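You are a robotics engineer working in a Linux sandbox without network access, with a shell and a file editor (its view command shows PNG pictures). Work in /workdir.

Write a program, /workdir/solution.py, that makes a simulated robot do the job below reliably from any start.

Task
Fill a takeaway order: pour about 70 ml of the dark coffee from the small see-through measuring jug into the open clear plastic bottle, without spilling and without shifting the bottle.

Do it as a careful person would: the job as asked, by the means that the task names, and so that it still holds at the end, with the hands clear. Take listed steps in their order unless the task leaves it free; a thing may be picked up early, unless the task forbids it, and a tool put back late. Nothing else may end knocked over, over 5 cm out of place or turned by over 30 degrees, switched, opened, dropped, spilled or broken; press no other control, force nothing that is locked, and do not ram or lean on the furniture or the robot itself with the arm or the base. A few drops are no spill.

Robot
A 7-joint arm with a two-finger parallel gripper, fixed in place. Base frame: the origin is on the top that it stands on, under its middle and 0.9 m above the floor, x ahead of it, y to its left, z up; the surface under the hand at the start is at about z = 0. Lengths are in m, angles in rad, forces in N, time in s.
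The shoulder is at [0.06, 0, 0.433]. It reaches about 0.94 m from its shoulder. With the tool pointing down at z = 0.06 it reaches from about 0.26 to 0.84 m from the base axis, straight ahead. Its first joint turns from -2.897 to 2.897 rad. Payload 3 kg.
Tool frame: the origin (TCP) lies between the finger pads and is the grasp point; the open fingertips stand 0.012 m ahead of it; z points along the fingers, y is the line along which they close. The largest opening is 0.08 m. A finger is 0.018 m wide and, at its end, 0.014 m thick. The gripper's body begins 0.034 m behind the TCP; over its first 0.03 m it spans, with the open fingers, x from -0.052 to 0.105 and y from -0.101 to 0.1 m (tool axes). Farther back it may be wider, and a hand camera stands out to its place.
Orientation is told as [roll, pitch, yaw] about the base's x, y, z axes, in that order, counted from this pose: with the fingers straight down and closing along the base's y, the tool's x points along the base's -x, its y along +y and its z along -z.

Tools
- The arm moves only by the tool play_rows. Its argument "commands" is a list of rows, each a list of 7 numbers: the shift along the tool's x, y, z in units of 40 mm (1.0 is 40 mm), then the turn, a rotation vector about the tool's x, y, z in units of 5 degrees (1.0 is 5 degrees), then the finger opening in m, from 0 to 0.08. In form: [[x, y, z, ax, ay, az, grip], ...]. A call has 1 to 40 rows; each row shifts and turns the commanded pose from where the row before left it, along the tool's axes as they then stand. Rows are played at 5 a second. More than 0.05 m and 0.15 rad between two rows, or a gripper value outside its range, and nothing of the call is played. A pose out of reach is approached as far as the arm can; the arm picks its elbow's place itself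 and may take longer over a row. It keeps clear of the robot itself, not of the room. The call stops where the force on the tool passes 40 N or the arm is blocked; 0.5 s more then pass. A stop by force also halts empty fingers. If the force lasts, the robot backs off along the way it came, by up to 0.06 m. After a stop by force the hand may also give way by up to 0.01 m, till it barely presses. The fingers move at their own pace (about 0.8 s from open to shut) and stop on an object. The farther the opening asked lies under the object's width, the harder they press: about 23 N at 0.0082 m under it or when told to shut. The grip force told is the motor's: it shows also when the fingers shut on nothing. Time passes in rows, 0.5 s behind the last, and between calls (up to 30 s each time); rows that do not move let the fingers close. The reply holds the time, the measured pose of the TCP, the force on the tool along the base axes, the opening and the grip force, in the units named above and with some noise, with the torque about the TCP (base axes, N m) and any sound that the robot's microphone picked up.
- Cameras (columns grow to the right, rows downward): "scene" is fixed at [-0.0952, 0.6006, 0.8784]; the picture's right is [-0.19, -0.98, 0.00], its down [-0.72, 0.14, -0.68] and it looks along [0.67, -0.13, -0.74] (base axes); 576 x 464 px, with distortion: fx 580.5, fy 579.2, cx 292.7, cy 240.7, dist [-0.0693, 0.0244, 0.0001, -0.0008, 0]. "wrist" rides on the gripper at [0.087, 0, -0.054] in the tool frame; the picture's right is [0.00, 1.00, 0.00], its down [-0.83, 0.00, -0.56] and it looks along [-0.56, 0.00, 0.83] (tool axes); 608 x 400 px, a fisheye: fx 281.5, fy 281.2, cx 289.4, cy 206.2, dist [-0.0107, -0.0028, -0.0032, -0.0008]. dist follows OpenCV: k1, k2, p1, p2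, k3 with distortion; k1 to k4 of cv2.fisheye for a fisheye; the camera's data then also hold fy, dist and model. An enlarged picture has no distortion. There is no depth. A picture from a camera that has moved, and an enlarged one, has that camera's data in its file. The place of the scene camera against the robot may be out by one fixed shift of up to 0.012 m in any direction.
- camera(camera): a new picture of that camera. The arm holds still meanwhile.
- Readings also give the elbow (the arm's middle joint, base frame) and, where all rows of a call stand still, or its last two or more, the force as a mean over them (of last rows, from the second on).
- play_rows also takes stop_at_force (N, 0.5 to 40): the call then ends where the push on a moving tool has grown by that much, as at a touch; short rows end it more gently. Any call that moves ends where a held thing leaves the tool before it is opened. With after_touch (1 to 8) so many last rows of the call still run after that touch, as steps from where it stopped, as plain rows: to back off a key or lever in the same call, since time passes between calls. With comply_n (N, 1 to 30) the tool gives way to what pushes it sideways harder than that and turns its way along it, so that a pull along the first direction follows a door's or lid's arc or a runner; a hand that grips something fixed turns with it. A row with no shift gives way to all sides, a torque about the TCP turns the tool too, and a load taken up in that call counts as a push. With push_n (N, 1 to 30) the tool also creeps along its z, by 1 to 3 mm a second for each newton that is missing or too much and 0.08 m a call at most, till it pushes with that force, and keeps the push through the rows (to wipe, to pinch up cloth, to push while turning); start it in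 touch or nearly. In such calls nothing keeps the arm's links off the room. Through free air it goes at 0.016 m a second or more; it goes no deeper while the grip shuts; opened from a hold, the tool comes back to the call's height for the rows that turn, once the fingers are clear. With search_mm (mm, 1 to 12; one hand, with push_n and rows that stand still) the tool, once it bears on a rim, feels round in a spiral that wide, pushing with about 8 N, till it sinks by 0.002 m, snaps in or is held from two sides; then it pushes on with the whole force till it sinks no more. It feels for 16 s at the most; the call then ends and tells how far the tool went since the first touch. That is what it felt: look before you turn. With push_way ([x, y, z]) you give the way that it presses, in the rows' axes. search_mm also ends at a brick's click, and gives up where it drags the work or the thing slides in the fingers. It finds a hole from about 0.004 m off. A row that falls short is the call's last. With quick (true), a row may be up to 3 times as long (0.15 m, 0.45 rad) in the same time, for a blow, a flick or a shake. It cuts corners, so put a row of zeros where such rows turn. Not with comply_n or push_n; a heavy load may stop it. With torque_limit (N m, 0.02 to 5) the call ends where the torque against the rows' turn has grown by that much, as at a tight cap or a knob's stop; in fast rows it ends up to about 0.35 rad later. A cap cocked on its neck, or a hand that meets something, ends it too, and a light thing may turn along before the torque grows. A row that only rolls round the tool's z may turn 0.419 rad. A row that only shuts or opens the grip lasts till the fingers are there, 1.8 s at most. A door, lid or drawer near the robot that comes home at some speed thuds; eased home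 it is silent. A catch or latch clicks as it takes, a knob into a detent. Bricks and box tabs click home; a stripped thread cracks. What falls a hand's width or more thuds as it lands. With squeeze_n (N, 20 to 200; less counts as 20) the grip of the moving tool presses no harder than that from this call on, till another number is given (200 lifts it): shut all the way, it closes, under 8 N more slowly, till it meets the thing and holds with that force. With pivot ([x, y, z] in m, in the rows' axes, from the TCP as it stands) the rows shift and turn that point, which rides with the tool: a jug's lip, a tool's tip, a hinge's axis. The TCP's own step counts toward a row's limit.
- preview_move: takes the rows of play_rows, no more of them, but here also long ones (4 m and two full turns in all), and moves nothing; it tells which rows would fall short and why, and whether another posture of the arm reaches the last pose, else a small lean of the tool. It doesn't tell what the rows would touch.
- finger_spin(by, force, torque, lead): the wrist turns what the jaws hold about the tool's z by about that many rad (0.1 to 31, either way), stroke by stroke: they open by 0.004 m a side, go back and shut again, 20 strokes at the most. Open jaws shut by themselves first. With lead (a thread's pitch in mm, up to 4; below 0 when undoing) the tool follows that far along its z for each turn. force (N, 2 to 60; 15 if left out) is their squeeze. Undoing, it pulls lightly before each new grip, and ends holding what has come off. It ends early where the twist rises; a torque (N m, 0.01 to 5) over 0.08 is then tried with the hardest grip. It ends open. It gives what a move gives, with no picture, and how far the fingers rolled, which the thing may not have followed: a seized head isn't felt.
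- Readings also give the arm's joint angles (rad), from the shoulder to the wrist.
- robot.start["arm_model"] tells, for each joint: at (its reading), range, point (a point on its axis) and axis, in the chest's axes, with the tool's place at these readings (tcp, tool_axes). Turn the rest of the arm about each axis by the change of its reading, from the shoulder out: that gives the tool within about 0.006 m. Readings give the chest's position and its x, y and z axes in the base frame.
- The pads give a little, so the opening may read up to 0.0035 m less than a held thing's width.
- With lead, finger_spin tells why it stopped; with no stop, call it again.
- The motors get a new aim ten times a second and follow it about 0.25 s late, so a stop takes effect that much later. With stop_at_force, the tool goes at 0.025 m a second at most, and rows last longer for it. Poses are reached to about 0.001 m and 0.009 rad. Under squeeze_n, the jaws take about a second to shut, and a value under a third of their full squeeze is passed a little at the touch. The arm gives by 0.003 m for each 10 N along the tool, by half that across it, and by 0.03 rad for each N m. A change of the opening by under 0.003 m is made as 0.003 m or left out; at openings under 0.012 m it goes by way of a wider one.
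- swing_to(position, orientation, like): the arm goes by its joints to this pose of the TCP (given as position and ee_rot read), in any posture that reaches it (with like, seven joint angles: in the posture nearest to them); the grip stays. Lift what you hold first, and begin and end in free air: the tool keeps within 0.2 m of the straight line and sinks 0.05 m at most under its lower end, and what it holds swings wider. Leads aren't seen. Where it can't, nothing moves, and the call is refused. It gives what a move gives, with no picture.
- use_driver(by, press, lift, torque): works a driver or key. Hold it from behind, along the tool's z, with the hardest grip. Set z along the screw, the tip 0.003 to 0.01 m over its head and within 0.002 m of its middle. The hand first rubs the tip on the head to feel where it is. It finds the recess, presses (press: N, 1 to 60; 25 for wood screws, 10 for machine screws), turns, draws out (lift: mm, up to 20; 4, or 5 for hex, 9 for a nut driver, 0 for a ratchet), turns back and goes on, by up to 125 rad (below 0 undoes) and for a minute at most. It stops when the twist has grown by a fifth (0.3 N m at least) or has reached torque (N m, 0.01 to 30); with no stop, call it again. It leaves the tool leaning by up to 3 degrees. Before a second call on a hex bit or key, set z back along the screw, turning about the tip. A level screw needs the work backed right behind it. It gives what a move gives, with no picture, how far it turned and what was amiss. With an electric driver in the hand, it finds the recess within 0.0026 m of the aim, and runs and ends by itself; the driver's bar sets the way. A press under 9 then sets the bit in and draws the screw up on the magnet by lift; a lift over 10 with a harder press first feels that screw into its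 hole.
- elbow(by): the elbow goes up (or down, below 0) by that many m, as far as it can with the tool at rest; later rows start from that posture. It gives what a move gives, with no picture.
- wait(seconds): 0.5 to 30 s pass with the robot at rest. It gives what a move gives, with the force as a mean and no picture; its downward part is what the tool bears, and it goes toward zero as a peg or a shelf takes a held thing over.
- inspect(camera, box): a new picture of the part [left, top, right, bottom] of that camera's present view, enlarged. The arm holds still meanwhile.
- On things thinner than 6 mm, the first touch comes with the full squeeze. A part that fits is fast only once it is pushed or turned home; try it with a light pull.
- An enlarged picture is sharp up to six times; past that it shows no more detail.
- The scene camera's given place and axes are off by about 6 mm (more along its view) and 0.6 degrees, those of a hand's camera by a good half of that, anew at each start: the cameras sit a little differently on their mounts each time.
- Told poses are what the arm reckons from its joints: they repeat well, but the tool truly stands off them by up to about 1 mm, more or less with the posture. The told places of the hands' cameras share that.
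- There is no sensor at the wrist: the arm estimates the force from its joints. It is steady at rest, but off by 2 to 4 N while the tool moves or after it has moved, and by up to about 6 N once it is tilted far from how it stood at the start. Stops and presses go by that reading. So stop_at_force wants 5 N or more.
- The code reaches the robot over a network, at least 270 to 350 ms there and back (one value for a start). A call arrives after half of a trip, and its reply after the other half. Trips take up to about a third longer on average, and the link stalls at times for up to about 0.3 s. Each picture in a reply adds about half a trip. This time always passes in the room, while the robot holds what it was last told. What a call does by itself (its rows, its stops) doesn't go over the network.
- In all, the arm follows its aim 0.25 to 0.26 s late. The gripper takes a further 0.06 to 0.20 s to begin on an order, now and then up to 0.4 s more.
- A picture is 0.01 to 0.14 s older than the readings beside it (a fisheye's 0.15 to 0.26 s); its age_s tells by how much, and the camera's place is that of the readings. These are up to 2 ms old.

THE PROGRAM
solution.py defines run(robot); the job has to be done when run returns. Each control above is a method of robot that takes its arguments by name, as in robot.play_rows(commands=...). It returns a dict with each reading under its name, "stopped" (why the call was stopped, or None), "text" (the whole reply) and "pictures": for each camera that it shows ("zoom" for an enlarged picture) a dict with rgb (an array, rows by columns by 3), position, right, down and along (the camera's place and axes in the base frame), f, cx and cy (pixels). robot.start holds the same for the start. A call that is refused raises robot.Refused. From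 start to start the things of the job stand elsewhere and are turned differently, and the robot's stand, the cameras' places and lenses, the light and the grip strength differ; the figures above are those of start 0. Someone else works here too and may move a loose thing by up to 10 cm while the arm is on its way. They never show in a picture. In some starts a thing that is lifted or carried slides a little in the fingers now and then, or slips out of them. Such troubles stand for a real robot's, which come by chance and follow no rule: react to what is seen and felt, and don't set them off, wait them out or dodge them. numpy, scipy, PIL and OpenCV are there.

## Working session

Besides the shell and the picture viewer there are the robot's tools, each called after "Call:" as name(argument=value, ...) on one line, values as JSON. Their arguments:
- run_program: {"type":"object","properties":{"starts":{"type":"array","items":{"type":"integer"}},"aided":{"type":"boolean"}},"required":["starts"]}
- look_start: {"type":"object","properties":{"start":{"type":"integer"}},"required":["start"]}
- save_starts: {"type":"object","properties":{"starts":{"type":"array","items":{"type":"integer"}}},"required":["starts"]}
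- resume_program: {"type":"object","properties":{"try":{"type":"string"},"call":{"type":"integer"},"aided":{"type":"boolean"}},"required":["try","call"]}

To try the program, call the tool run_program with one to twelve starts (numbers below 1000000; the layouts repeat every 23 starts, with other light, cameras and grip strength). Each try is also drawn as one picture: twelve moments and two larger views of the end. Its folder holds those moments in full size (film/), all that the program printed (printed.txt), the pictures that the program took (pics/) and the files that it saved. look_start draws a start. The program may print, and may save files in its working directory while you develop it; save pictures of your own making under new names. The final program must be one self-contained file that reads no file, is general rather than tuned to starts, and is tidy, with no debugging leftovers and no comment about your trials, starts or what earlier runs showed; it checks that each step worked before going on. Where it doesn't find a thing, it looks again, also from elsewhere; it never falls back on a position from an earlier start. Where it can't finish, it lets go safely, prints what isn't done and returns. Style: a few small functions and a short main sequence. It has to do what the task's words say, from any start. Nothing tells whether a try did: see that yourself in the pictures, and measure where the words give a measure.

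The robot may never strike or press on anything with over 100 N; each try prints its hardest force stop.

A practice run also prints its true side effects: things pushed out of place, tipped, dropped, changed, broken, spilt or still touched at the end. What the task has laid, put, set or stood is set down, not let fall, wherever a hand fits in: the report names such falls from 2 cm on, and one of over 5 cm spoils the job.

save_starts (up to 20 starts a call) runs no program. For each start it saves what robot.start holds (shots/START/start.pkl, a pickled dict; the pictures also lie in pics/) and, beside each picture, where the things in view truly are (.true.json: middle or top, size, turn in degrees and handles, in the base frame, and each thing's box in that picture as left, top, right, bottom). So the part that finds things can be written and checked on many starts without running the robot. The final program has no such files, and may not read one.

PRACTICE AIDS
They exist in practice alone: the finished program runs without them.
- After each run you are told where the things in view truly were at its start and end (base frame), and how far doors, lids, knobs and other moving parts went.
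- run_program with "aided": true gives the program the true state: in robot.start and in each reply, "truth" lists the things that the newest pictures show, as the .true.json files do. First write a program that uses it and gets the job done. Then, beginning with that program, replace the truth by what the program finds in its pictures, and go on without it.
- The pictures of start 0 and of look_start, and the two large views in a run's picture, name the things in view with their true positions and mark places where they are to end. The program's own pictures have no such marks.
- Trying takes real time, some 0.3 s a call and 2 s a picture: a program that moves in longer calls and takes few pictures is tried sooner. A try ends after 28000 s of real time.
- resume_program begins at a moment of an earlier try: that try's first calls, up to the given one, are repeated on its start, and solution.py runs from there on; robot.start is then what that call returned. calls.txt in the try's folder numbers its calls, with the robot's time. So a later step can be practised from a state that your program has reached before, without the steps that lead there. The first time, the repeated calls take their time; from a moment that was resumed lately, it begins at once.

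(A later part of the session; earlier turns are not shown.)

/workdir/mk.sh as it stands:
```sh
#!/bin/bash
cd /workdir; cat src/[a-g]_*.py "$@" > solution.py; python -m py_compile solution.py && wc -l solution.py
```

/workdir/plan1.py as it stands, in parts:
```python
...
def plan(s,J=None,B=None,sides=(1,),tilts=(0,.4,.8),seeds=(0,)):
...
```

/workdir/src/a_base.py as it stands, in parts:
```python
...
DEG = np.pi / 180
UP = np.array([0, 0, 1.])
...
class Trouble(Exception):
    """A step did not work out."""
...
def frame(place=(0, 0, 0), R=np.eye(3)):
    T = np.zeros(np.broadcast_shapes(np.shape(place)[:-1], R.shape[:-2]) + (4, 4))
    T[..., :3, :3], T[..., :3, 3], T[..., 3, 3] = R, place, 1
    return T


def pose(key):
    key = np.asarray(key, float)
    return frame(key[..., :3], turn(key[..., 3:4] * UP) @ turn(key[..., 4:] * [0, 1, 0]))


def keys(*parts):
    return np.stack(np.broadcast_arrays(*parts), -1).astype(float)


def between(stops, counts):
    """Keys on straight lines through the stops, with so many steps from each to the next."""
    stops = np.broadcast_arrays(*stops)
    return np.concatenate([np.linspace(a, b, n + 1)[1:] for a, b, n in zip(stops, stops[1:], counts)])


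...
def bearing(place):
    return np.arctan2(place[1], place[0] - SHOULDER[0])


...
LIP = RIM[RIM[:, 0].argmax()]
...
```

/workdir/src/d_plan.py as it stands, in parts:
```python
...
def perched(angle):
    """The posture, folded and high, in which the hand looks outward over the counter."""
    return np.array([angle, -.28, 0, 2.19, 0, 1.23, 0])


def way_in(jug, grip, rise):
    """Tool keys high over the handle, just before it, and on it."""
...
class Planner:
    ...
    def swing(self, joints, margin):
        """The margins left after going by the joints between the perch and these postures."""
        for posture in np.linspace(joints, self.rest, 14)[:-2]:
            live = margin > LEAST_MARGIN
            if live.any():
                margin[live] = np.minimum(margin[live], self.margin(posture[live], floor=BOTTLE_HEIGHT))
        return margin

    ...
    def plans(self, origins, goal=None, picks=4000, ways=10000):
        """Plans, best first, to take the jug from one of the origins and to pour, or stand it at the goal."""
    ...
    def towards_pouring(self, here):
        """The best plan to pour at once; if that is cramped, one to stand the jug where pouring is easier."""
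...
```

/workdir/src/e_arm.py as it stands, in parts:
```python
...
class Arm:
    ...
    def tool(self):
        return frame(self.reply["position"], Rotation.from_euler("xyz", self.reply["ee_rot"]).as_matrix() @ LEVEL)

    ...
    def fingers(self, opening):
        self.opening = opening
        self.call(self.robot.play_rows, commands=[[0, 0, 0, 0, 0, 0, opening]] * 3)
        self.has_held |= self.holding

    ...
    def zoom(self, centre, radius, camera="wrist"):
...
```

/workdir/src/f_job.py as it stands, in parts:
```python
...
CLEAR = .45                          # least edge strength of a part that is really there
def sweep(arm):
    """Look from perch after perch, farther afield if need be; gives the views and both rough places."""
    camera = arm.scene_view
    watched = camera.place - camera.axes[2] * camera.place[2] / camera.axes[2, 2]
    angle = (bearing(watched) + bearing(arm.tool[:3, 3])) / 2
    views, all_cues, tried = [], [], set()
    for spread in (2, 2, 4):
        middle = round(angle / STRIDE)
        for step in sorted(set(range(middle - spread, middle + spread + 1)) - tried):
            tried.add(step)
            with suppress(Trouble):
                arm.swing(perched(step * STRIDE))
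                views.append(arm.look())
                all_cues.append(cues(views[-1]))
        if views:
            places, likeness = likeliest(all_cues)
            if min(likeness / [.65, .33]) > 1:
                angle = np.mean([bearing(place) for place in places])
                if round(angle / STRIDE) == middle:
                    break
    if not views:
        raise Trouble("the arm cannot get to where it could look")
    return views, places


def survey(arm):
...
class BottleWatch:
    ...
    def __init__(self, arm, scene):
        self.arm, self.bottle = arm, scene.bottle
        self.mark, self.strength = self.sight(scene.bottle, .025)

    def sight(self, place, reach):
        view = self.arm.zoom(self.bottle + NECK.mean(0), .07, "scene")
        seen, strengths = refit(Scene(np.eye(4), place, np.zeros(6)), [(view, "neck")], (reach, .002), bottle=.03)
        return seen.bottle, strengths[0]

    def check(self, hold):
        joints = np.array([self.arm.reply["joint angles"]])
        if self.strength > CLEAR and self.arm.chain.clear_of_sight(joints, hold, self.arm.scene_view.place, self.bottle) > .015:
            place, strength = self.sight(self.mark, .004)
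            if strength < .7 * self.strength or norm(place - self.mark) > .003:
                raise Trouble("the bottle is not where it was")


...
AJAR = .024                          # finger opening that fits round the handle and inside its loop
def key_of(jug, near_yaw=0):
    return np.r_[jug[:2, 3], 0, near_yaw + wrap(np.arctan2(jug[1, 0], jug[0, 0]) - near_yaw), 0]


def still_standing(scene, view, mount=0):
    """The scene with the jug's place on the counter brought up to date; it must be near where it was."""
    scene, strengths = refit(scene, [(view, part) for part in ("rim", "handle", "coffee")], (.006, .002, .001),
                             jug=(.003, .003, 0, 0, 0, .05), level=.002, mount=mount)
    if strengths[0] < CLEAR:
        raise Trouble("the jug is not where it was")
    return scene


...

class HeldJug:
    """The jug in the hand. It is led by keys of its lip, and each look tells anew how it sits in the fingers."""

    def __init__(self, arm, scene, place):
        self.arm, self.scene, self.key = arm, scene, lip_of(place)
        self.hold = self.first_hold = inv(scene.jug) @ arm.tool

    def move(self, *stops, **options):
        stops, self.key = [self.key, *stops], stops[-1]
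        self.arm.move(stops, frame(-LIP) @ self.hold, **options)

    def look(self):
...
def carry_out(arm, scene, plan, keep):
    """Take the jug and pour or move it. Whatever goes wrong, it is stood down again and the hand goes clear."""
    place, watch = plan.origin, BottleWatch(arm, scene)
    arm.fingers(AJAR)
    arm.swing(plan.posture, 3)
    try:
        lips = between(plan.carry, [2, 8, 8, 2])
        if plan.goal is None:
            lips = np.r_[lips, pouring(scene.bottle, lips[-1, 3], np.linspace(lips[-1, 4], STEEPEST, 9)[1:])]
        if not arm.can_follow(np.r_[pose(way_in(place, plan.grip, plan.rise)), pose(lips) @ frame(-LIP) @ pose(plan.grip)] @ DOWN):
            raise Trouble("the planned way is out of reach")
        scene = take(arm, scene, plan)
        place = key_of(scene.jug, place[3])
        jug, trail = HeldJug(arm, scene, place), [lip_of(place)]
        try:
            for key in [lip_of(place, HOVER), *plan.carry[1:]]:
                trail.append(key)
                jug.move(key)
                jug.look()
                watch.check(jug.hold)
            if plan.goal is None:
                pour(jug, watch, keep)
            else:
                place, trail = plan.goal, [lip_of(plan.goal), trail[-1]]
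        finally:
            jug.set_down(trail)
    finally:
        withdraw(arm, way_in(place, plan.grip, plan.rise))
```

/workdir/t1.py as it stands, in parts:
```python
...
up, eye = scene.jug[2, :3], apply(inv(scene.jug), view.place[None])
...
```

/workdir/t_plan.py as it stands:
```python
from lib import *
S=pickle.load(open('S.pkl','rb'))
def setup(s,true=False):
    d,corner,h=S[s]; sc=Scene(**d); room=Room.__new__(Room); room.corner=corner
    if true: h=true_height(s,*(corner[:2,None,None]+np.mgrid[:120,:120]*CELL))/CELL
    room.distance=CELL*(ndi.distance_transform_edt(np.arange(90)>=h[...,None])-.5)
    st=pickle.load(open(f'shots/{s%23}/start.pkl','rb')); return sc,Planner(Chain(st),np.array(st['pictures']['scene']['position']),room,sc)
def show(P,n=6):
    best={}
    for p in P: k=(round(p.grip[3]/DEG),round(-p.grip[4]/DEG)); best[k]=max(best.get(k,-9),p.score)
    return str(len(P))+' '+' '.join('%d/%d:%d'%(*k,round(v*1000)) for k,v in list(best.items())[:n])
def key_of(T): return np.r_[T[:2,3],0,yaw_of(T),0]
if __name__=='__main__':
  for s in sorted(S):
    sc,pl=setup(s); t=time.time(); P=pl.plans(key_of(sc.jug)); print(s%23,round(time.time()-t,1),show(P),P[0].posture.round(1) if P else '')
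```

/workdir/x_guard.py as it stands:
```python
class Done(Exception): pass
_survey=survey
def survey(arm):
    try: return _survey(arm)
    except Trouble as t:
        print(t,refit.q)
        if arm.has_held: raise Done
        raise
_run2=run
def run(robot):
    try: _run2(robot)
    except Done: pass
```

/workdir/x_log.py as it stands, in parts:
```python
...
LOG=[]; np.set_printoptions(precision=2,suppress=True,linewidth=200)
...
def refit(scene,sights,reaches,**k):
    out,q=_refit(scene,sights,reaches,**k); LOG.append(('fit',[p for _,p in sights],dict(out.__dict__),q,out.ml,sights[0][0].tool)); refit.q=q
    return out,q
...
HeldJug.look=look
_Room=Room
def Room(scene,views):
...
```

```bash
cd /workdir && python - <<'EOF'
def sub(f,a,b):
    s=open(f).read(); assert s.count(a)==1,(f,a,s.count(a)); open(f,'w').write(s.replace(a,b))
f='src/f_job.py'
sub(f,"self.sight(scene.bottle, .025)","self.sight(scene.bottle, (.03, .015, .006, .002))")
sub(f,"def sight(self, place, reach):","def sight(self, place, reaches):")
sub(f,'[(view, "neck")], (reach, .002), bottle=.03)','[(view, "neck")], reaches, bottle=.03)')
sub(f,"self.sight(self.mark, .004)","self.sight(self.mark, (.003, .002))")
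sub(f,"norm(place - self.mark) > .003","norm(place - self.mark) > .006")
s=open(f).read(); a=s.index("def still_standing"); b=s.index("class HeldJug")
s=s[:a]+'''def still_standing(scene, view, parts=("rim", "handle", "coffee"), jug=(.003, .003, 0, 0, 0, .05), **options):
    """The scene with the jug's place on the counter brought up to date; it must be near where it was."""
    scene, strengths = refit(scene, [(view, part) for part in parts], (.006, .002, .001), jug, level=.002, **options)
    if strengths[0] < CLEAR:
        raise Trouble("the jug is not where it was")
    return scene


def take(arm, scene, plan):
    """Close the fingers on the handle, looking again on the way in."""
    way = way_in(plan.origin, plan.grip, plan.rise)
    scene = still_standing(scene, arm.zoom(scene.jug[:3, 3] + .09 * UP, .1))
    arm.move(way[:2])
    scene = still_standing(scene, arm.look())
    arm.move([way[1], way_in(key_of(scene.jug, plan.origin[3]), plan.grip, plan.rise)[2]], pace=.4)
    arm.fingers(0)
    if not arm.holding:
        raise Trouble("the handle is not between the fingers")
    pinch = pose([*plan.grip[:4], 0])
    scene.jug[:2, 3] += (arm.tool - scene.jug @ pinch)[:2, 3]
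    return still_standing(scene, arm.look(), ("rim", "coffee"), (.003, 0, 0, 0, 0, .05), mount=.2, about=pinch)


def withdraw(arm, way):
    """Open the fingers and go out by the way in; from anywhere else, straight up."""
    arm.fingers(AJAR)
    gaps = norm(way[:, :3] - arm.tool[:3, 3], axis=1)
    if gaps.min() < .025:
        for k in range(gaps.argmin(), 0, -1):
            arm.move(way[[k, k - 1]], pace=1 / k)
    else:
        arm.move(keys(0, 0, [0, max(.35 - arm.tool[2, 3], 0)], 0, 0), arm.tool)
    arm.swing(perched(bearing(arm.tool[:3, 3])), 3)


'''+s[b:]
open(f,'w').write(s)
sub(f,'''    def move(self, *stops, **options):
        stops, self.key = [self.key, *stops], stops[-1]
        self.arm.move(stops, frame(-LIP) @ self.hold, **options)
''','''    def move(self, *stops, pace=.5, **options):
        stops, self.key = [self.key, *stops], stops[-1]
        self.arm.move(stops, frame(-LIP) @ self.hold, pace, **options)
''')
sub(f,"between(plan.carry, [2, 8, 8, 2])","between(plan.carry, [2, 7, 7, 3])")
sub(f,'''    if not views:
        raise Trouble("the arm cannot get to where it could look")
''','''    if not views:
        raise Trouble("the arm cannot get to where it could look")
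    if min(likeness / [.65, .33]) < .8:
        raise Trouble("jug and bottle are not both to be found")
''')
s=open('x_guard.py').read()
s=s.replace("def survey(arm):\n","def survey(arm):\n    survey.n=getattr(survey,'n',0)+1\n    if survey.n>5: raise Done\n").replace("print(t,refit.q)","print(t,getattr(refit,'q',0))")
open('x_guard.py','w').write(s)
s=open('x_log.py').read()
s=s.replace("_Room=Room","""_likeliest=likeliest
def likeliest(c):
    r=_likeliest(c); LOG.append(('like',*r)); return r
_Room=Room""")
open('x_log.py','w').write(s)
EOF
./mk.sh x_log.py x_guard.py; cat > t_hard.py <<'EOF'
from t_plan import *
def d(p): return '%s%d/%d:%.0f'%('P' if p.goal is None else 'M',round(p.grip[3]/DEG),round(-p.grip[4]/DEG),p.score*1000)+'(h%.0f)'%(100*(p.carry[1:4,2].max()-.121))
for s in sorted(S):
    if s%23 not in (3,6,10,22): continue
    for true in (False,True):
        sc,pl=setup(s,true); here=key_of(sc.jug)
        print(s%23,true,'direct',show(pl.plans(here,picks=12000,ways=20000)),'| stay',show(pl.plans(here,here,picks=12000,ways=3000)),flush=True)
        print('    ',*[d(p) for p in pl.towards_pouring(here)],flush=True)
EOF
(python t_hard.py > /tmp/hard.txt 2>&1 &)
```

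```text
926 solution.py
```

Call:
run_program(starts=[73], aided=true)

```text
start 73: the program crashed; ended at 60 s after 34 calls; force stops 0; side effects: none; picture: runs/022_start73/film.png
truly, at the start (base frame, m): measuring jug middle [0.189, 0.581, 0.061], turned 133.0 degrees; takeaway bottle middle [0.443, 0.538, 0.084], turned 73.0 degrees; waffle iron lid middle [0.361, 0.182, 0.227], turned to -0.0 degrees (shut 0.0, open 86.0); waffle heat dial middle [0.182, 0.281, 0.064], turned to 0.0 degrees (shut 0.0, open 210.0)
truly, at the end (base frame, m): measuring jug middle [0.189, 0.581, 0.061], turned 133.0 degrees; takeaway bottle middle [0.443, 0.538, 0.084], turned 73.0 degrees
truly, parts that move: waffle iron lid turns from 0 (shut) to 86 (open) degrees: -0 at the start, -0 to -0 on the way, -0 at the end; waffle heat dial turns from 0 (shut) to 210 (open) degrees: 0 at the start, 0 to 0 on the way, 0 at the end; blender speed dial turns from 0 (shut) to 120 (open) degrees: 0 at the start, 0 to 0 on the way, 0 at the end
t38 pour [  0. -45.] 0.028 ml 125
Traceback (most recent call last):
  File "solution.py", line 925, in run
    try: _run2(robot)
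         ~~~~~^^^^^^^
  File "solution.py", line 911, in run
    try: _run(Spy(robot))
         ~~~~^^^^^^^^^^^^
  File "solution.py", line 870, in run
    carry_out(arm, scene, plans[0], keep)
    ~~~~~~~~~^^^^^^^^^^^^^^^^^^^^^^^^^^^^
  File "solution.py", line 897, in carry_out
    _carry_out(arm,scene,plan,keep)
    ~~~~~~~~~~^^^^^^^^^^^^^^^^^^^^^
  File "solution.py", line 826, in carry_out
    scene = take(arm, scene, plan)
  File "solution.py", line 725, in take
    scene = still_standing(scene, arm.zoom(scene.jug[:3, 3] + .09 * UP, .1))
  File "solution.py", line 716, in still_standing
    scene, strengths = refit(scene, [(view, part) for part in parts], (.006, .002, .001), jug, level=.002, **options)
                       ~~~~~^^^^^^^^^^^^^^^^^^^^^^^^^^^^^^^^^^^^^^^^^^^^^^^^^^^^^^^^^^^^^^^^^^^^^^^^^^^^^^^^^^^^^^^^^
TypeError: refit() takes 3 positional arguments but 4 were given
```

```bash
cd /workdir; for d in runs/022_*; do python showlog.py $d; done; cat /tmp/hard.txt
```

```text
PLAN [  0. -45.] goal None lift 0.02
     neck q0.83 [458.9 534.7]
3 False direct 0  | stay 0 
    
3 True direct 1643 0/0:0 | stay 1804 0/0:10
     M0/0:9(h3) M0/0:8(h2) M0/0:7(h2) M0/0:6(h2) P0/0:-1(h5) M0/0:-2(h2)
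6 False direct 0  | stay 2172 0/55:28 0/45:28 0/65:28 0/20:28 0/32:28 0/10:28
    
6 True direct 46 28/65:-1 52/50:-14 52/65:-33 | stay 2166 0/45:28 0/20:28 0/55:28 0/10:28 0/32:28 0/65:28
     P28/65:-3(h4) M0/55:28(h2) M0/0:26(h4) M52/35:-25(h2)
10 False direct 301 -52/50:-17 -52/35:-35 | stay 1631 -52/50:-15 -52/35:-25
     P-52/50:-18(h4) M-52/50:-15(h2) M-52/35:-25(h3) M-52/35:-35(h18)
10 True direct 1453 0/0:-7 -52/50:-13 -52/35:-14 | stay 1900 0/0:-1 -52/50:-11 -52/35:-11
     M0/0:-1(h2) M0/0:-1(h2) M0/0:-2(h2) M0/0:-2(h2) M0/0:-3(h2) P0/0:-10(h7)
22 False direct 0  | stay 2292 0/0:29 0/10:29 0/20:29 0/32:28 0/45:28 -28/35:21
     M0/10:25(h3)
22 True direct 0  | stay 2310 0/10:29 0/0:29 0/20:28 0/45:28 0/32:28 -28/35:21
```

```bash
cd /workdir && ls && cat mk.sh && wc -l src/*.py && cat x_log.py x_guard.py
```

```text
F.pkl
R.pkl
R2.pkl
S.pkl
VV.pkl
X.pkl
__pycache__
core.py
data.py
data2.py
det.py
det2.py
dev.py
devlib.py
exp.py
find.py
fit.py
geo.py
jugm.py
kin.py
lay.py
lib.py
meas.py
mk.sh
mont.py
pics
plan0.py
plan1.py
room.py
rs.py
rs2.py
rs3.py
runs
shape0.npy
shape0.py
shots
showlog.py
solution.py
src
src_v1
start0
summ.py
t1.py
t_hard.py
t_held.py
t_held2.py
t_held3.py
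t_hook.py
t_neck.py
t_plan.py
t_see.py
t_sight.py
t_stage.py
t_tab.py
tp.py
tp2.py
tp3.py
tp4.py
tp5.py
trueroom.py
v_held.py
v_n.py
vis.py
viz
x1.py
x_guard.py
x_lift.py
x_log.py
x_model.py
x_nopour.py
#!/bin/bash
cd /workdir; cat src/[a-g]_*.py "$@" > solution.py; python -m py_compile solution.py && wc -l solution.py
  113 src/a_base.py
  170 src/b_see.py
   75 src/c_room.py
  191 src/d_plan.py
   80 src/e_arm.py
  213 src/f_job.py
   31 src/g_run.py
  873 total


# ======== experiment logging
import pickle
LOG=[]; np.set_printoptions(precision=2,suppress=True,linewidth=200)
class Spy:
    def __init__(s,robot): s._r=robot; s.truth={}; s.n=0; s.t=0
    def __getattr__(s,name):
        a=getattr(s._r,name)
        if name in('start','Refused'): return a
        def f(**k):
            r=a(**k); s.n+=1; s.t=r.get('time_s',s.t)
            for t in r.get('truth') or []: s.truth[t['name']]=t
            LOG.append(('call',name,{k:v for k,v in r.items() if k!='pictures'}))
            return r
        return f
_refit=refit
def refit(scene,sights,reaches,**k):
    out,q=_refit(scene,sights,reaches,**k); LOG.append(('fit',[p for _,p in sights],dict(out.__dict__),q,out.ml,sights[0][0].tool)); refit.q=q
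    return out,q
_carry_out=carry_out
def carry_out(arm,scene,plan,keep):
    LOG.append(('plan',dict(plan.__dict__))); print('t%.0f'%arm.robot.t,'pour' if plan.goal is None else 'move',(plan.grip[3:]/DEG).round(),'%.3f'%plan.score,'ml %.0f'%scene.ml)
    _carry_out(arm,scene,plan,keep)
_look=HeldJug.look
def look(self):
    try: _look(self)
    finally: LOG.append(('held',self.key.copy(),self.hold.copy(),self.scene.ml,self.arm.robot.t))
HeldJug.look=look
_likeliest=likeliest
def likeliest(c):
    r=_likeliest(c); LOG.append(('like',*r)); return r
_Room=Room
def Room(scene,views):
    r=_Room(scene,views); LOG.append(('room',dict(scene.__dict__),r.corner,r.height)); return r
_run=run
def run(robot):
    try: _run(Spy(robot))
    finally: pickle.dump(LOG,open('log.pkl','wb'))
class Done(Exception): pass
_survey=survey
def survey(arm):
    survey.n=getattr(survey,'n',0)+1
    if survey.n>5: raise Done
    try: return _survey(arm)
    except Trouble as t:
        print(t,getattr(refit,'q',0))
        if arm.has_held: raise Done
        raise
_run2=run
def run(robot):
    try: _run2(robot)
    except Done: pass
```

```bash
cd /workdir && cat src/a_base.py src/b_see.py
```

```text
"""Pour about 70 ml of coffee from the measuring jug into the bottle, and put the jug back.

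Poses are 4 x 4 frames. A key is the short form (x, y, z, yaw, tilt) of a pose, whose yaw
may run past a full turn. The jug's frame stands under its middle, with x towards the spout.
"""
from contextlib import suppress
from dataclasses import dataclass, replace

import cv2
import numpy as np
from numpy.linalg import inv, norm
from scipy import ndimage as ndi
from scipy.optimize import least_squares
from scipy.spatial.transform import Rotation
from scipy.stats import qmc

DEG = np.pi / 180
UP = np.array([0, 0, 1.])
SHOULDER = np.array([.06, 0, 0])


class Trouble(Exception):
    """A step did not work out."""


# ---------------------------------------------------------------- frames

def turn(vector):
    vector = np.asarray(vector, float)
    return Rotation.from_rotvec(vector.reshape(-1, 3)).as_matrix().reshape(*vector.shape, 3)


def rotvec(R):
    return Rotation.from_matrix(R.reshape(-1, 3, 3)).as_rotvec().reshape(R.shape[:-1])


def frame(place=(0, 0, 0), R=np.eye(3)):
    T = np.zeros(np.broadcast_shapes(np.shape(place)[:-1], R.shape[:-2]) + (4, 4))
    T[..., :3, :3], T[..., :3, 3], T[..., 3, 3] = R, place, 1
    return T


def pose(key):
    key = np.asarray(key, float)
    return frame(key[..., :3], turn(key[..., 3:4] * UP) @ turn(key[..., 4:] * [0, 1, 0]))


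def keys(*parts):
    return np.stack(np.broadcast_arrays(*parts), -1).astype(float)


def between(stops, counts):
    """Keys on straight lines through the stops, with so many steps from each to the next."""
    stops = np.broadcast_arrays(*stops)
    return np.concatenate([np.linspace(a, b, n + 1)[1:] for a, b, n in zip(stops, stops[1:], counts)])


def apply(T, points):
    return points @ T[..., :3, :3].swapaxes(-1, -2) + T[..., None, :3, 3]


def wrap(angle):
    return (angle + np.pi) % (2 * np.pi) - np.pi


def outward(angle):
    return keys(np.cos(angle), np.sin(angle), 0)


def bearing(place):
    return np.arctan2(place[1], place[0] - SHOULDER[0])


DOWN = np.diag([1., -1, -1, 1])      # turns a key's frame into that of a tool pointing down
LEVEL = np.diag([-1., 1, -1])        # the tool's axes when ee_rot reads zero

# ---------------------------------------------------------------- shapes of the things

AROUND = np.arange(-180, 180, 3) * DEG
JUG_HEIGHT, BOTTLE_HEIGHT = .1212, .168


def circle(radius, z):
    return np.reshape(radius, (-1, 1)) * outward(AROUND) + z * UP


def jug_wall(angle, z):
    """Points of the jug's inner wall, which bulges into the spout."""
    spout = .0045 * np.exp(-(angle / .236) ** 2) * np.clip((z - .095) / .026, 0, 1) ** 2
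    radius = .0318 + .08 * z + spout
    return keys(radius * np.cos(angle), radius * np.sin(angle), z)


RIM = jug_wall(AROUND, JUG_HEIGHT) + circle(.0013, 0)
LIP = RIM[RIM[:, 0].argmax()]
HANDLE = between([(-.047, 0, .113), (-.058, 0, .113), (-.065, 0, .110), (-.0685, 0, .103),
                  (-.0695, 0, .075), (-.068, 0, .06), (-.0645, 0, .04)], [5, 3, 3, 12, 7, 9])
NECK = circle(.0183, .152)           # the ring below the bottle's mouth
PINCH = np.array([-.0675, 0, .099])  # just below the handle's upper bend

_box = qmc.Halton(3, scramble=False).random(60000) * [.1, .1, .119] - [.05, .05, -.002]
INSIDE = _box[norm(_box[:, :2], axis=1) < norm(jug_wall(np.arctan2(_box[:, 1], _box[:, 0]), _box[:, 2])[:, :2], axis=1)]
ML_PER_POINT = 1190 / 60000


def pool(up, level):
    """Outline of the coffee's surface in the jug's frame, where up is against gravity."""
    z = np.linspace(.002, JUG_HEIGHT, 40)
    heights = np.maximum.accumulate(jug_wall(AROUND[:, None], z) @ up, axis=1)
    edge = jug_wall(AROUND, np.array([np.interp(level, height, z) for height in heights]))
    deepest = jug_wall(np.arctan2(-up[1], -up[0]), z[0])
    share = (level - deepest @ up) / np.maximum((edge - deepest) @ up, 1e-9)
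    return deepest + (edge - deepest) * np.minimum(share, 1)[:, None]


# ---------------------------------------------------------------- seeing

class View:
    """A picture as log brightness; that of the hand's fisheye without the fingers and the dark corners."""

    def __init__(self, picture, tool=np.eye(4)):
        self.picture, self.tool, self.place = picture, tool, np.array(picture["position"])
        self.axes = Rotation.from_matrix([picture["right"], picture["down"], picture["along"]]).as_matrix()
        self.fisheye = picture.get("model") == "fisheye"
        self.image = np.log(self.blurred(.8 if self.fisheye else 1.2) + 12)
        if self.fisheye:
            row, column = np.indices(self.image.shape[:2])
            side = abs(column - picture["cx"])
            hand = row > np.where((side > 55) & (side < 200), 283, 345)
            self.image[hand | (np.hypot(side, row - picture["cy"]) > 295)] = np.nan

    def blurred(self, sigma):
        return cv2.GaussianBlur(self.picture["rgb"].astype(np.float32), (0, 0), sigma)

    def pixels(self, points, mount=np.zeros(6)):
        """Where points show; mount is the camera's shift and turn on the hand."""
        picture, R = self.picture, self.tool[:3, :3]
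        ray = (points - self.place - R @ mount[:3]) @ (self.axes @ turn(-R @ mount[3:])).T
        side = norm(ray[..., :2], axis=-1) + 1e-9
        angle = np.minimum(np.arctan2(side, ray[..., 2]), 1.4)
        far = angle * np.polyval([*picture["dist"][::-1], 1], angle ** 2) if self.fisheye else np.tan(angle)
        focal = [picture["f"], picture.get("fy", picture["f"])]
        return ray[..., :2] * (far / side)[..., None] * focal + [picture["cx"], picture["cy"]]

    def sample(self, pixels, image=None):
        grid = pixels.reshape(-1, pixels.shape[-2], 2).astype(np.float32)
        values = cv2.remap(self.image if image is None else image, grid, None, cv2.INTER_LINEAR, borderValue=[np.nan] * 4)
        return values.reshape(*pixels.shape[:-1], -1)


FINE = .0025
COUNTER = np.dstack(np.meshgrid(*[np.arange(-.4, 1.05, FINE)] * 2, [0], indexing="ij"))


def cues(view):
    """How much each place on the counter looks like the jug's top and foot, and the bottle's neck and body."""
    def layer(z, weights):
        return view.sample(view.pixels(COUNTER + z * UP)) @ np.float32(weights)

    def ring(image, radius):
        shifts = radius / FINE * outward(np.arange(16) * np.pi / 8)
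        return np.array([cv2.warpAffine(image, np.float32([[1, 0, a], [0, 1, b]]), image.shape, borderValue=np.nan)
                         for a, b, _ in shifts])

    def milky(z, inner, outer, full):
        blue = layer(z, [-1, 0, 1])
        return np.clip((ring(blue, inner) - ring(blue, outer)) / full, -1, 1).mean(0)

    grey = layer(NECK[0, 2], [1 / 3] * 3)
    neck = np.clip((np.minimum(ring(grey, .0123), ring(grey, .0243)) - ring(grey, .0183)) / .1, -.3, 1).mean(0)
    body = (milky(.04, .022, .038, .06) + milky(.1, .022, .038, .06)) / 2
    maps = np.stack([milky(JUG_HEIGHT, .04, .05, .05), milky(.03, .028, .046, .08), neck, body])
    return np.where(np.isnan(maps), maps, ndi.maximum_filter(np.nan_to_num(maps, nan=-9), (1, 2, 2)))


def likeliest(all_cues):
    """The places most like jug and bottle, and how much so."""
    mean = np.maximum(np.nansum(all_cues, 0) / np.maximum(np.isfinite(all_cues).sum(0), 2.5), 0)
    maps = np.sqrt(mean[::2] * mean[1::2]).reshape(2, -1)
    return COUNTER.reshape(-1, 3)[maps.argmax(1)], maps.max(1)


@dataclass
class Scene:
    jug: np.ndarray                  # pose
    bottle: np.ndarray               # place
    mount: np.ndarray                # how the hand's camera sits off its told place
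    level: float = 0                 # the coffee's surface over the jug's origin

    @property
    def ml(self):
        return ML_PER_POINT * np.sum(INSIDE @ self.jug[2, :3] < self.level)

    def outline(self, part):
        """The middle line of a part, and half its width."""
        if part == "neck":
            return NECK + self.bottle, .0016
        if part == "coffee":
            return apply(self.jug, pool(self.jug[2, :3], self.level)), 0
        return (apply(self.jug, RIM), .0011) if part == "rim" else (apply(self.jug, HANDLE), .0047)


def edge_strength(scene, view, part, offsets):
    """How well each point of a part, moved across its line by each offset, lies between two edges."""
    points, half = scene.outline(part)
    pixels = view.pixels(points, scene.mount)
    across = np.gradient(pixels, axis=0)[:, None, ::-1] * [1, -1]
    across /= norm(across, axis=-1, keepdims=True) + 1e-9
    scale = view.picture["f"] / norm(points - view.place, axis=1)[:, None]
    strength = 1
    for side in (half, -half):
        at = pixels[:, None] + ((offsets + side) * scale)[..., None] * across
        step = np.nan_to_num(view.sample(at + across) - view.sample(at - across))
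        step = norm(ndi.uniform_filter1d(step, 7, axis=0, mode="nearest"), axis=-1)
        strength = strength * np.sqrt((step + .005) / (step + .08))
    return pixels, across[:, 0], scale, strength * np.isfinite(view.sample(pixels)[:, :1])


def trace(scene, view, part, reach):
    """The pixels where a part really runs, within reach, with their weighted normals and mean strength."""
    step = .0002
    offsets = np.arange(-reach - .002, reach + .002, step)
    pixels, across, scale, strength = edge_strength(scene, view, part, offsets)
    each = np.arange(len(pixels))
    shifts = np.mgrid[-1:1:31j, -1:1:31j].reshape(2, -1).T
    tried = reach * shifts[norm(shifts, axis=1) <= 1] @ across.T
    nearby = ndi.maximum_filter1d(strength, 1 + 2 * int(reach / 30 / step + .3))
    rough = tried[nearby[each, np.rint((tried - offsets[0]) / step).astype(int)].sum(1).argmax()]
    peak = np.where(abs(offsets - rough[:, None]) < .0012, strength, 0).argmax(1).clip(1, len(offsets) - 2)
    left, top, right = (strength[each, peak + k] for k in (-1, 0, 1))
    exact = offsets[peak] + step * np.clip((left - right) / (2 * (left - 2 * top + right) - 1e-9), -1, 1)
    return pixels + exact[:, None] * scale * across, across / scale * np.sqrt(top)[:, None], top.sum() / max(np.sum(top > 0), 30)


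def refit(scene, sights, reaches, jug=(0,) * 6, level=0, bottle=0, mount=0, about=np.eye(4)):
    """The scene moved onto the edges of the (view, part) sights, and each sight's edge strength.

    The named arguments tell how far each quantity may be off; jug shifts and turns in the frame about.
    """
    spread = np.r_[jug, level, bottle, bottle, mount * np.repeat([.003, .005], 3)]
    basis = np.diag(spread)[spread > 0]

    def moved(free):
        by = free @ basis
        return Scene(scene.jug @ about @ frame(by[:3], turn(by[3:6])) @ inv(about),
                     scene.bottle + [*by[7:9], 0], scene.mount + by[9:], scene.level + by[6])

    def misfit(free):
        now = moved(free)
        miss = np.concatenate([((view.pixels(now.outline(part)[0], now.mount) - pixels) * normals).sum(1)
                               for (view, part), (pixels, normals, _) in zip(sights, traces)]) / .0004
        return np.r_[miss / (1 + miss ** 2) ** .25, free]

    free = np.zeros(len(basis))
    for reach in reaches:
        traces = [trace(moved(free), view, part, reach) for view, part in sights]
        free = least_squares(misfit, free, max_nfev=15).x
    return moved(free), np.array([strength for _, _, strength in traces])


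def with_level(scene, view):
    """The scene with the coffee's level where the wall, seen through the jug's opening, turns from dark to light."""
    up, eye = scene.jug[2, :3], apply(inv(scene.jug), view.place[None])
    levels = np.arange((INSIDE @ up).min() + .003, (RIM @ up).min() + .006, .001)[:80]
    edges = np.array([pool(up, level) for level in levels])
    at_rim = edges + (eye - edges) * ((JUG_HEIGHT - edges) / (eye - edges))[..., 2:]
    shade = view.sample(view.pixels(apply(scene.jug, edges), scene.mount)).mean(-1)
    shade[norm(at_rim[..., :2], axis=-1) > .039] = np.nan
    darkness = np.nansum(np.clip(np.nanpercentile(shade, [1, 90]).mean() - shade, -.3, .3), 1)
    return replace(scene, level=levels[np.cumsum(darkness).argmax()] + .0005)


def measure(jug, bottle, jug_views, bottle_views):
    """The exact scene, from rough places and enlarged views of each."""
    necks = [(view, "neck") for view in bottle_views]
    scene, _ = refit(Scene(frame(jug), bottle, np.zeros(6)), [(view, "rim") for view in jug_views] + necks,
                     (.014, .003), jug=(.02, .02, 0, 0, 0, 0), bottle=.02, mount=1)
    turned = [replace(scene, jug=scene.jug @ frame(R=turn(yaw * UP))) for yaw in np.arange(0, 360, 1.5) * DEG]
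    scene = max(turned, key=lambda one: sum(
        edge_strength(one, view, "handle", np.array([-.0007, 0, .0007]))[3].mean(0).max() for view in jug_views))
    sights = [(view, part) for view in jug_views for part in ("rim", "handle", "coffee")] + necks
    return refit(with_level(scene, jug_views[-1]), sights, (.002, .001),
                 jug=(.02, .02, 0, 0, 0, .1), level=.01, bottle=.02, mount=.5)
```

```bash
cd /workdir && cat src/e_arm.py src/f_job.py src/g_run.py
```

```text
# ---------------------------------------------------------------- moving

ROW = np.array([.028, .028, .028, .08, .05])     # a key's mean change in one row, at full pace


class Arm:
    """The robot's controls, with its latest readings."""

    def __init__(self, robot):
        self.robot, self.reply, self.opening, self.has_held = robot, robot.start, .08, False
        self.chain = Chain(robot.start)
        self.wrist_view = View(robot.start["pictures"]["wrist"], self.tool)
        self.scene_view = View(robot.start["pictures"]["scene"])

    @property
    def tool(self):
        return frame(self.reply["position"], Rotation.from_euler("xyz", self.reply["ee_rot"]).as_matrix() @ LEVEL)

    @property
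    def holding(self):
        return self.opening == 0 and .004 < self.reply["grip_width"] < .016

    def call(self, control, **arguments):
        try:
            self.reply = control(**arguments)
        except self.robot.Refused as refusal:
            raise Trouble(f"a move was refused: {refusal}")
        if self.reply["stopped"]:
            raise Trouble(f"a move was stopped: {self.reply['stopped']}")

    def swing(self, joints, pieces=1):
        """Go to a posture by the joints; the more pieces, the straighter."""
        postures = np.linspace(self.reply["joint angles"], joints, pieces + 1)[1:]
        for posture, T in zip(postures, self.chain.place(postures)[0]):
            angles = Rotation.from_matrix(T[:3, :3] @ LEVEL).as_euler("xyz")
            self.call(self.robot.swing_to, position=T[:3, 3].tolist(), orientation=angles.tolist(), like=posture.tolist())

    def rows(self, path):
        steps = inv(np.r_[[self.tool], path[:-1]]) @ path
        return np.c_[steps[:, :3, 3] / .04, rotvec(steps[:, :3, :3]) / (5 * DEG), [self.opening] * len(path)].tolist()

    def move(self, stops, offset=DOWN, pace=1, **options):
        """Ease through keys, of which the first is about where the tool, pose(key) @ offset, is now."""
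        length = np.r_[0, np.cumsum(norm(np.diff(stops, axis=0) / ROW, axis=1))]
        off = inv(pose(stops[0]) @ offset) @ self.tool
        shift, twist = off[:3, 3], rotvec(off[:3, :3])
        count = 3 + int(length[-1] / pace + norm(shift) / .01 + norm(twist) / .04)
        done = (1 - np.cos(np.linspace(0, np.pi, count + 1)[1:, None])) / 2
        path = pose(np.hstack([np.interp(done * length[-1], length, column) for column in np.transpose(stops)]))
        path = path @ offset @ frame((1 - done) * shift, turn((1 - done) * twist))
        rows = self.rows(path)
        for first in range(0, count, 40):
            self.call(self.robot.play_rows, commands=rows[first:first + 40], **options)
        if abs(self.tool - path[-1])[:3].max() > .03 or norm((self.tool - path[-1])[:3, 3]) > .006:
            raise Trouble("the arm fell short of its goal")

    def can_follow(self, path):
        return "would fall short" not in self.robot.preview_move(commands=self.rows(path))

    def fingers(self, opening):
        self.opening = opening
        self.call(self.robot.play_rows, commands=[[0, 0, 0, 0, 0, 0, opening]] * 3)
        self.has_held |= self.holding

    def look(self):
        return View(self.robot.camera(camera="wrist")["pictures"]["wrist"], self.tool)

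    def zoom(self, centre, radius, camera="wrist"):
        view = self.scene_view
        if camera == "wrist":
            view = self.wrist_view
            centre = apply(view.tool @ inv(self.tool), centre[None])[0]
        pixel, half = view.pixels(centre), view.picture["f"] * radius / norm(centre - view.place)
        box = np.clip([pixel - half, pixel + half], 0, view.image.shape[1::-1]).astype(int)
        try:
            return View(self.robot.inspect(camera=camera, box=box.ravel().tolist())["pictures"]["zoom"], self.tool)
        except self.robot.Refused as refusal:
            raise Trouble(f"a close look was refused: {refusal}")


# ---------------------------------------------------------------- looking around

STRIDE = 18 * DEG
CLEAR = .45                          # least edge strength of a part that is really there


def sweep(arm):
    """Look from perch after perch, farther afield if need be; gives the views and both rough places."""
    camera = arm.scene_view
    watched = camera.place - camera.axes[2] * camera.place[2] / camera.axes[2, 2]
    angle = (bearing(watched) + bearing(arm.tool[:3, 3])) / 2
    views, all_cues, tried = [], [], set()
    for spread in (2, 2, 4):
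        middle = round(angle / STRIDE)
        for step in sorted(set(range(middle - spread, middle + spread + 1)) - tried):
            tried.add(step)
            with suppress(Trouble):
                arm.swing(perched(step * STRIDE))
                views.append(arm.look())
                all_cues.append(cues(views[-1]))
        if views:
            places, likeness = likeliest(all_cues)
            if min(likeness / [.65, .33]) > 1:
                angle = np.mean([bearing(place) for place in places])
                if round(angle / STRIDE) == middle:
                    break
    if not views:
        raise Trouble("the arm cannot get to where it could look")
    if min(likeness / [.65, .33]) < .8:
        raise Trouble("jug and bottle are not both to be found")
    return views, places


def survey(arm):
    """Find and measure jug, coffee and bottle; gives them and the wide views."""
    arm.fingers(.08)
    views, places = sweep(arm)
    arm.swing(perched(np.mean([bearing(place) for place in places])))
    zooms = [[arm.zoom(place + .09 * UP, .1)] for place in places]
    for place, enlarged in zip(places, zooms):
        angle, reach = bearing(place), np.clip(norm(place - SHOULDER) - .1, .5, .66)
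        over = pose([*(SHOULDER + reach * outward(angle) + .5 * UP), angle, -28 * DEG]) @ DOWN
        arm.swing(arm.chain.follow(np.array([[angle, 0, 0, 2.1, 0, .6, -np.pi]]), over, 10)[0])
        views.append(arm.look())
        enlarged.append(arm.zoom(place + .09 * UP, .1))
    arm.swing(perched(bearing(places[0])))
    scene, strengths = measure(*places, *zooms)
    if min(strengths[[0, 3, 6, 7]]) < CLEAR:
        raise Trouble("jug and bottle are not both clear to see")
    return scene, views


class BottleWatch:
    """Checks with the fixed camera, whenever the arm is not in its way, that the bottle stays where it was."""

    def __init__(self, arm, scene):
        self.arm, self.bottle = arm, scene.bottle
        self.mark, self.strength = self.sight(scene.bottle, (.03, .015, .006, .002))

    def sight(self, place, reaches):
        view = self.arm.zoom(self.bottle + NECK.mean(0), .07, "scene")
        seen, strengths = refit(Scene(np.eye(4), place, np.zeros(6)), [(view, "neck")], reaches, bottle=.03)
        return seen.bottle, strengths[0]

    def check(self, hold):
        joints = np.array([self.arm.reply["joint angles"]])
        if self.strength > CLEAR and self.arm.chain.clear_of_sight(joints, hold, self.arm.scene_view.place, self.bottle) > .015:
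            place, strength = self.sight(self.mark, (.003, .002))
            if strength < .7 * self.strength or norm(place - self.mark) > .006:
                raise Trouble("the bottle is not where it was")


# ---------------------------------------------------------------- handling the jug

ORDER, NEAR_ENOUGH = 70, 6           # ml
AJAR = .024                          # finger opening that fits round the handle and inside its loop


def key_of(jug, near_yaw=0):
    return np.r_[jug[:2, 3], 0, near_yaw + wrap(np.arctan2(jug[1, 0], jug[0, 0]) - near_yaw), 0]


def still_standing(scene, view, parts=("rim", "handle", "coffee"), jug=(.003, .003, 0, 0, 0, .05), **options):
    """The scene with the jug's place on the counter brought up to date; it must be near where it was."""
    scene, strengths = refit(scene, [(view, part) for part in parts], (.006, .002, .001), jug, level=.002, **options)
    if strengths[0] < CLEAR:
        raise Trouble("the jug is not where it was")
    return scene


def take(arm, scene, plan):
    """Close the fingers on the handle, looking again on the way in."""
    way = way_in(plan.origin, plan.grip, plan.rise)
    scene = still_standing(scene, arm.zoom(scene.jug[:3, 3] + .09 * UP, .1))
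    arm.move(way[:2])
    scene = still_standing(scene, arm.look())
    arm.move([way[1], way_in(key_of(scene.jug, plan.origin[3]), plan.grip, plan.rise)[2]], pace=.4)
    arm.fingers(0)
    if not arm.holding:
        raise Trouble("the handle is not between the fingers")
    pinch = pose([*plan.grip[:4], 0])
    scene.jug[:2, 3] += (arm.tool - scene.jug @ pinch)[:2, 3]
    return still_standing(scene, arm.look(), ("rim", "coffee"), (.003, 0, 0, 0, 0, .05), mount=.2, about=pinch)


def withdraw(arm, way):
    """Open the fingers and go out by the way in; from anywhere else, straight up."""
    arm.fingers(AJAR)
    gaps = norm(way[:, :3] - arm.tool[:3, 3], axis=1)
    if gaps.min() < .025:
        for k in range(gaps.argmin(), 0, -1):
            arm.move(way[[k, k - 1]], pace=1 / k)
    else:
        arm.move(keys(0, 0, [0, max(.35 - arm.tool[2, 3], 0)], 0, 0), arm.tool)
    arm.swing(perched(bearing(arm.tool[:3, 3])), 3)


class HeldJug:
    """The jug in the hand. It is led by keys of its lip, and each look tells anew how it sits in the fingers."""

    def __init__(self, arm, scene, place):
        self.arm, self.scene, self.key = arm, scene, lip_of(place)
        self.hold = self.first_hold = inv(scene.jug) @ arm.tool

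    def move(self, *stops, pace=.5, **options):
        stops, self.key = [self.key, *stops], stops[-1]
        self.arm.move(stops, frame(-LIP) @ self.hold, pace, **options)

    def look(self):
        if not self.arm.holding:
            raise Trouble("the jug has left the fingers")
        view = self.arm.look()
        slide = dict(jug=(.004, .0003, .004, .005, .05, .002), about=self.hold)
        scene, _ = refit(replace(self.scene, jug=self.arm.tool @ inv(self.hold)), [(view, "rim")], (.015, .008, .003), **slide)
        scene, strengths = refit(with_level(scene, view), [(view, "rim"), (view, "coffee")], (.006, .003, .002, .001, .001),
                                 level=.01, **slide)
        if strengths[0] < CLEAR:
            raise Trouble("the jug is not in the hand as it should be")
        self.scene, self.hold = scene, inv(scene.jug) @ self.arm.tool
        if norm((self.hold - self.first_hold)[:3, 3]) > .007:
            raise Trouble("the jug has slid far in the fingers")

    def tilt_to(self, tilt, pace):
        self.move(*pouring(self.scene.bottle, self.key[3], np.linspace(self.key[4], tilt, 12)[1:]), pace=pace)

    def set_down(self, trail):
        """Go back along the trail of keys to its first, on the counter, whatever happens on the way."""
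        for key in trail[-2::-1]:
            with suppress(Trouble):
                self.look()
            with suppress(Trouble):
                if self.arm.holding:
                    self.move(key, **dict(stop_at_force=10) if key is trail[0] else {})


def brim_tilt(ml):
    """The tilt at which so much coffee stands at the lip."""
    tilts = np.arange(85, 45, -1) * DEG
    ups = keys(-np.sin(tilts), 0, np.cos(tilts))
    return np.interp(ml, ML_PER_POINT * ((INSIDE - LIP) @ ups.T < 0).sum(0), tilts)


def pour(jug, watch, keep):
    """Tilt in small steps till the coffee in the jug is down to keep ml; tilt back, measure, and top up if short."""
    rest = jug.key[4]
    try:
        for _ in range(3):
            jug.tilt_to(45 * DEG, .7)
            jug.look()
            watch.check(jug.hold)
            owed = jug.scene.ml - keep
            if owed < NEAR_ENOUGH:
                return
            jug.tilt_to(brim_tilt(jug.scene.ml) - 2 * DEG, .4)
            jug.look()
            goal = jug.scene.ml - owed
            while jug.scene.ml > goal + 3 and jug.key[4] < STEEPEST:
                jug.tilt_to(jug.key[4] + np.clip((jug.scene.ml - goal) / 20, .7, 2) * DEG, .15)
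                jug.look()
    finally:
        jug.tilt_to(rest, .7)


def carry_out(arm, scene, plan, keep):
    """Take the jug and pour or move it. Whatever goes wrong, it is stood down again and the hand goes clear."""
    place, watch = plan.origin, BottleWatch(arm, scene)
    arm.fingers(AJAR)
    arm.swing(plan.posture, 3)
    try:
        lips = between(plan.carry, [2, 7, 7, 3])
        if plan.goal is None:
            lips = np.r_[lips, pouring(scene.bottle, lips[-1, 3], np.linspace(lips[-1, 4], STEEPEST, 9)[1:])]
        if not arm.can_follow(np.r_[pose(way_in(place, plan.grip, plan.rise)), pose(lips) @ frame(-LIP) @ pose(plan.grip)] @ DOWN):
            raise Trouble("the planned way is out of reach")
        scene = take(arm, scene, plan)
        place = key_of(scene.jug, place[3])
        jug, trail = HeldJug(arm, scene, place), [lip_of(place)]
        try:
            for key in [lip_of(place, HOVER), *plan.carry[1:]]:
                trail.append(key)
                jug.move(key)
                jug.look()
                watch.check(jug.hold)
            if plan.goal is None:
                pour(jug, watch, keep)
            else:
                place, trail = plan.goal, [lip_of(plan.goal), trail[-1]]
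        finally:
            jug.set_down(trail)
    finally:
        withdraw(arm, way_in(place, plan.grip, plan.rise))


# ---------------------------------------------------------------- the job

def same_place(a, b):
    return norm((a - b)[:2]) < .025 and abs(wrap(a[3] - b[3])) < 15 * DEG


def run(robot):
    arm = Arm(robot)
    keep = home = None
    undone = "the coffee is not poured"
    for _ in range(10):
        try:
            scene, views = survey(arm)
            here = key_of(scene.jug)
            keep = scene.ml - ORDER if keep is None else keep
            home = home if arm.has_held else here
            poured = scene.ml - keep < NEAR_ENOUGH + 3
            if poured and same_place(here, home):
                print(f"Poured about {ORDER + keep - scene.ml:.0f} ml; the jug is back in its place.")
                return
            undone = "the jug is not back in its place" if poured else f"{scene.ml - keep:.0f} ml are not poured"
            planner = Planner(arm.chain, arm.scene_view.place, Room(scene, views), scene)
            plans = planner.plans(here, home) if poured else planner.towards_pouring(here)
            if not plans:
                raise Trouble("there is no safe way to handle the jug")
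            carry_out(arm, scene, plans[0], keep)
        except Trouble as trouble:
            print(f"Looking again, since {trouble}.")
    print(f"Not done: {undone}.")
```

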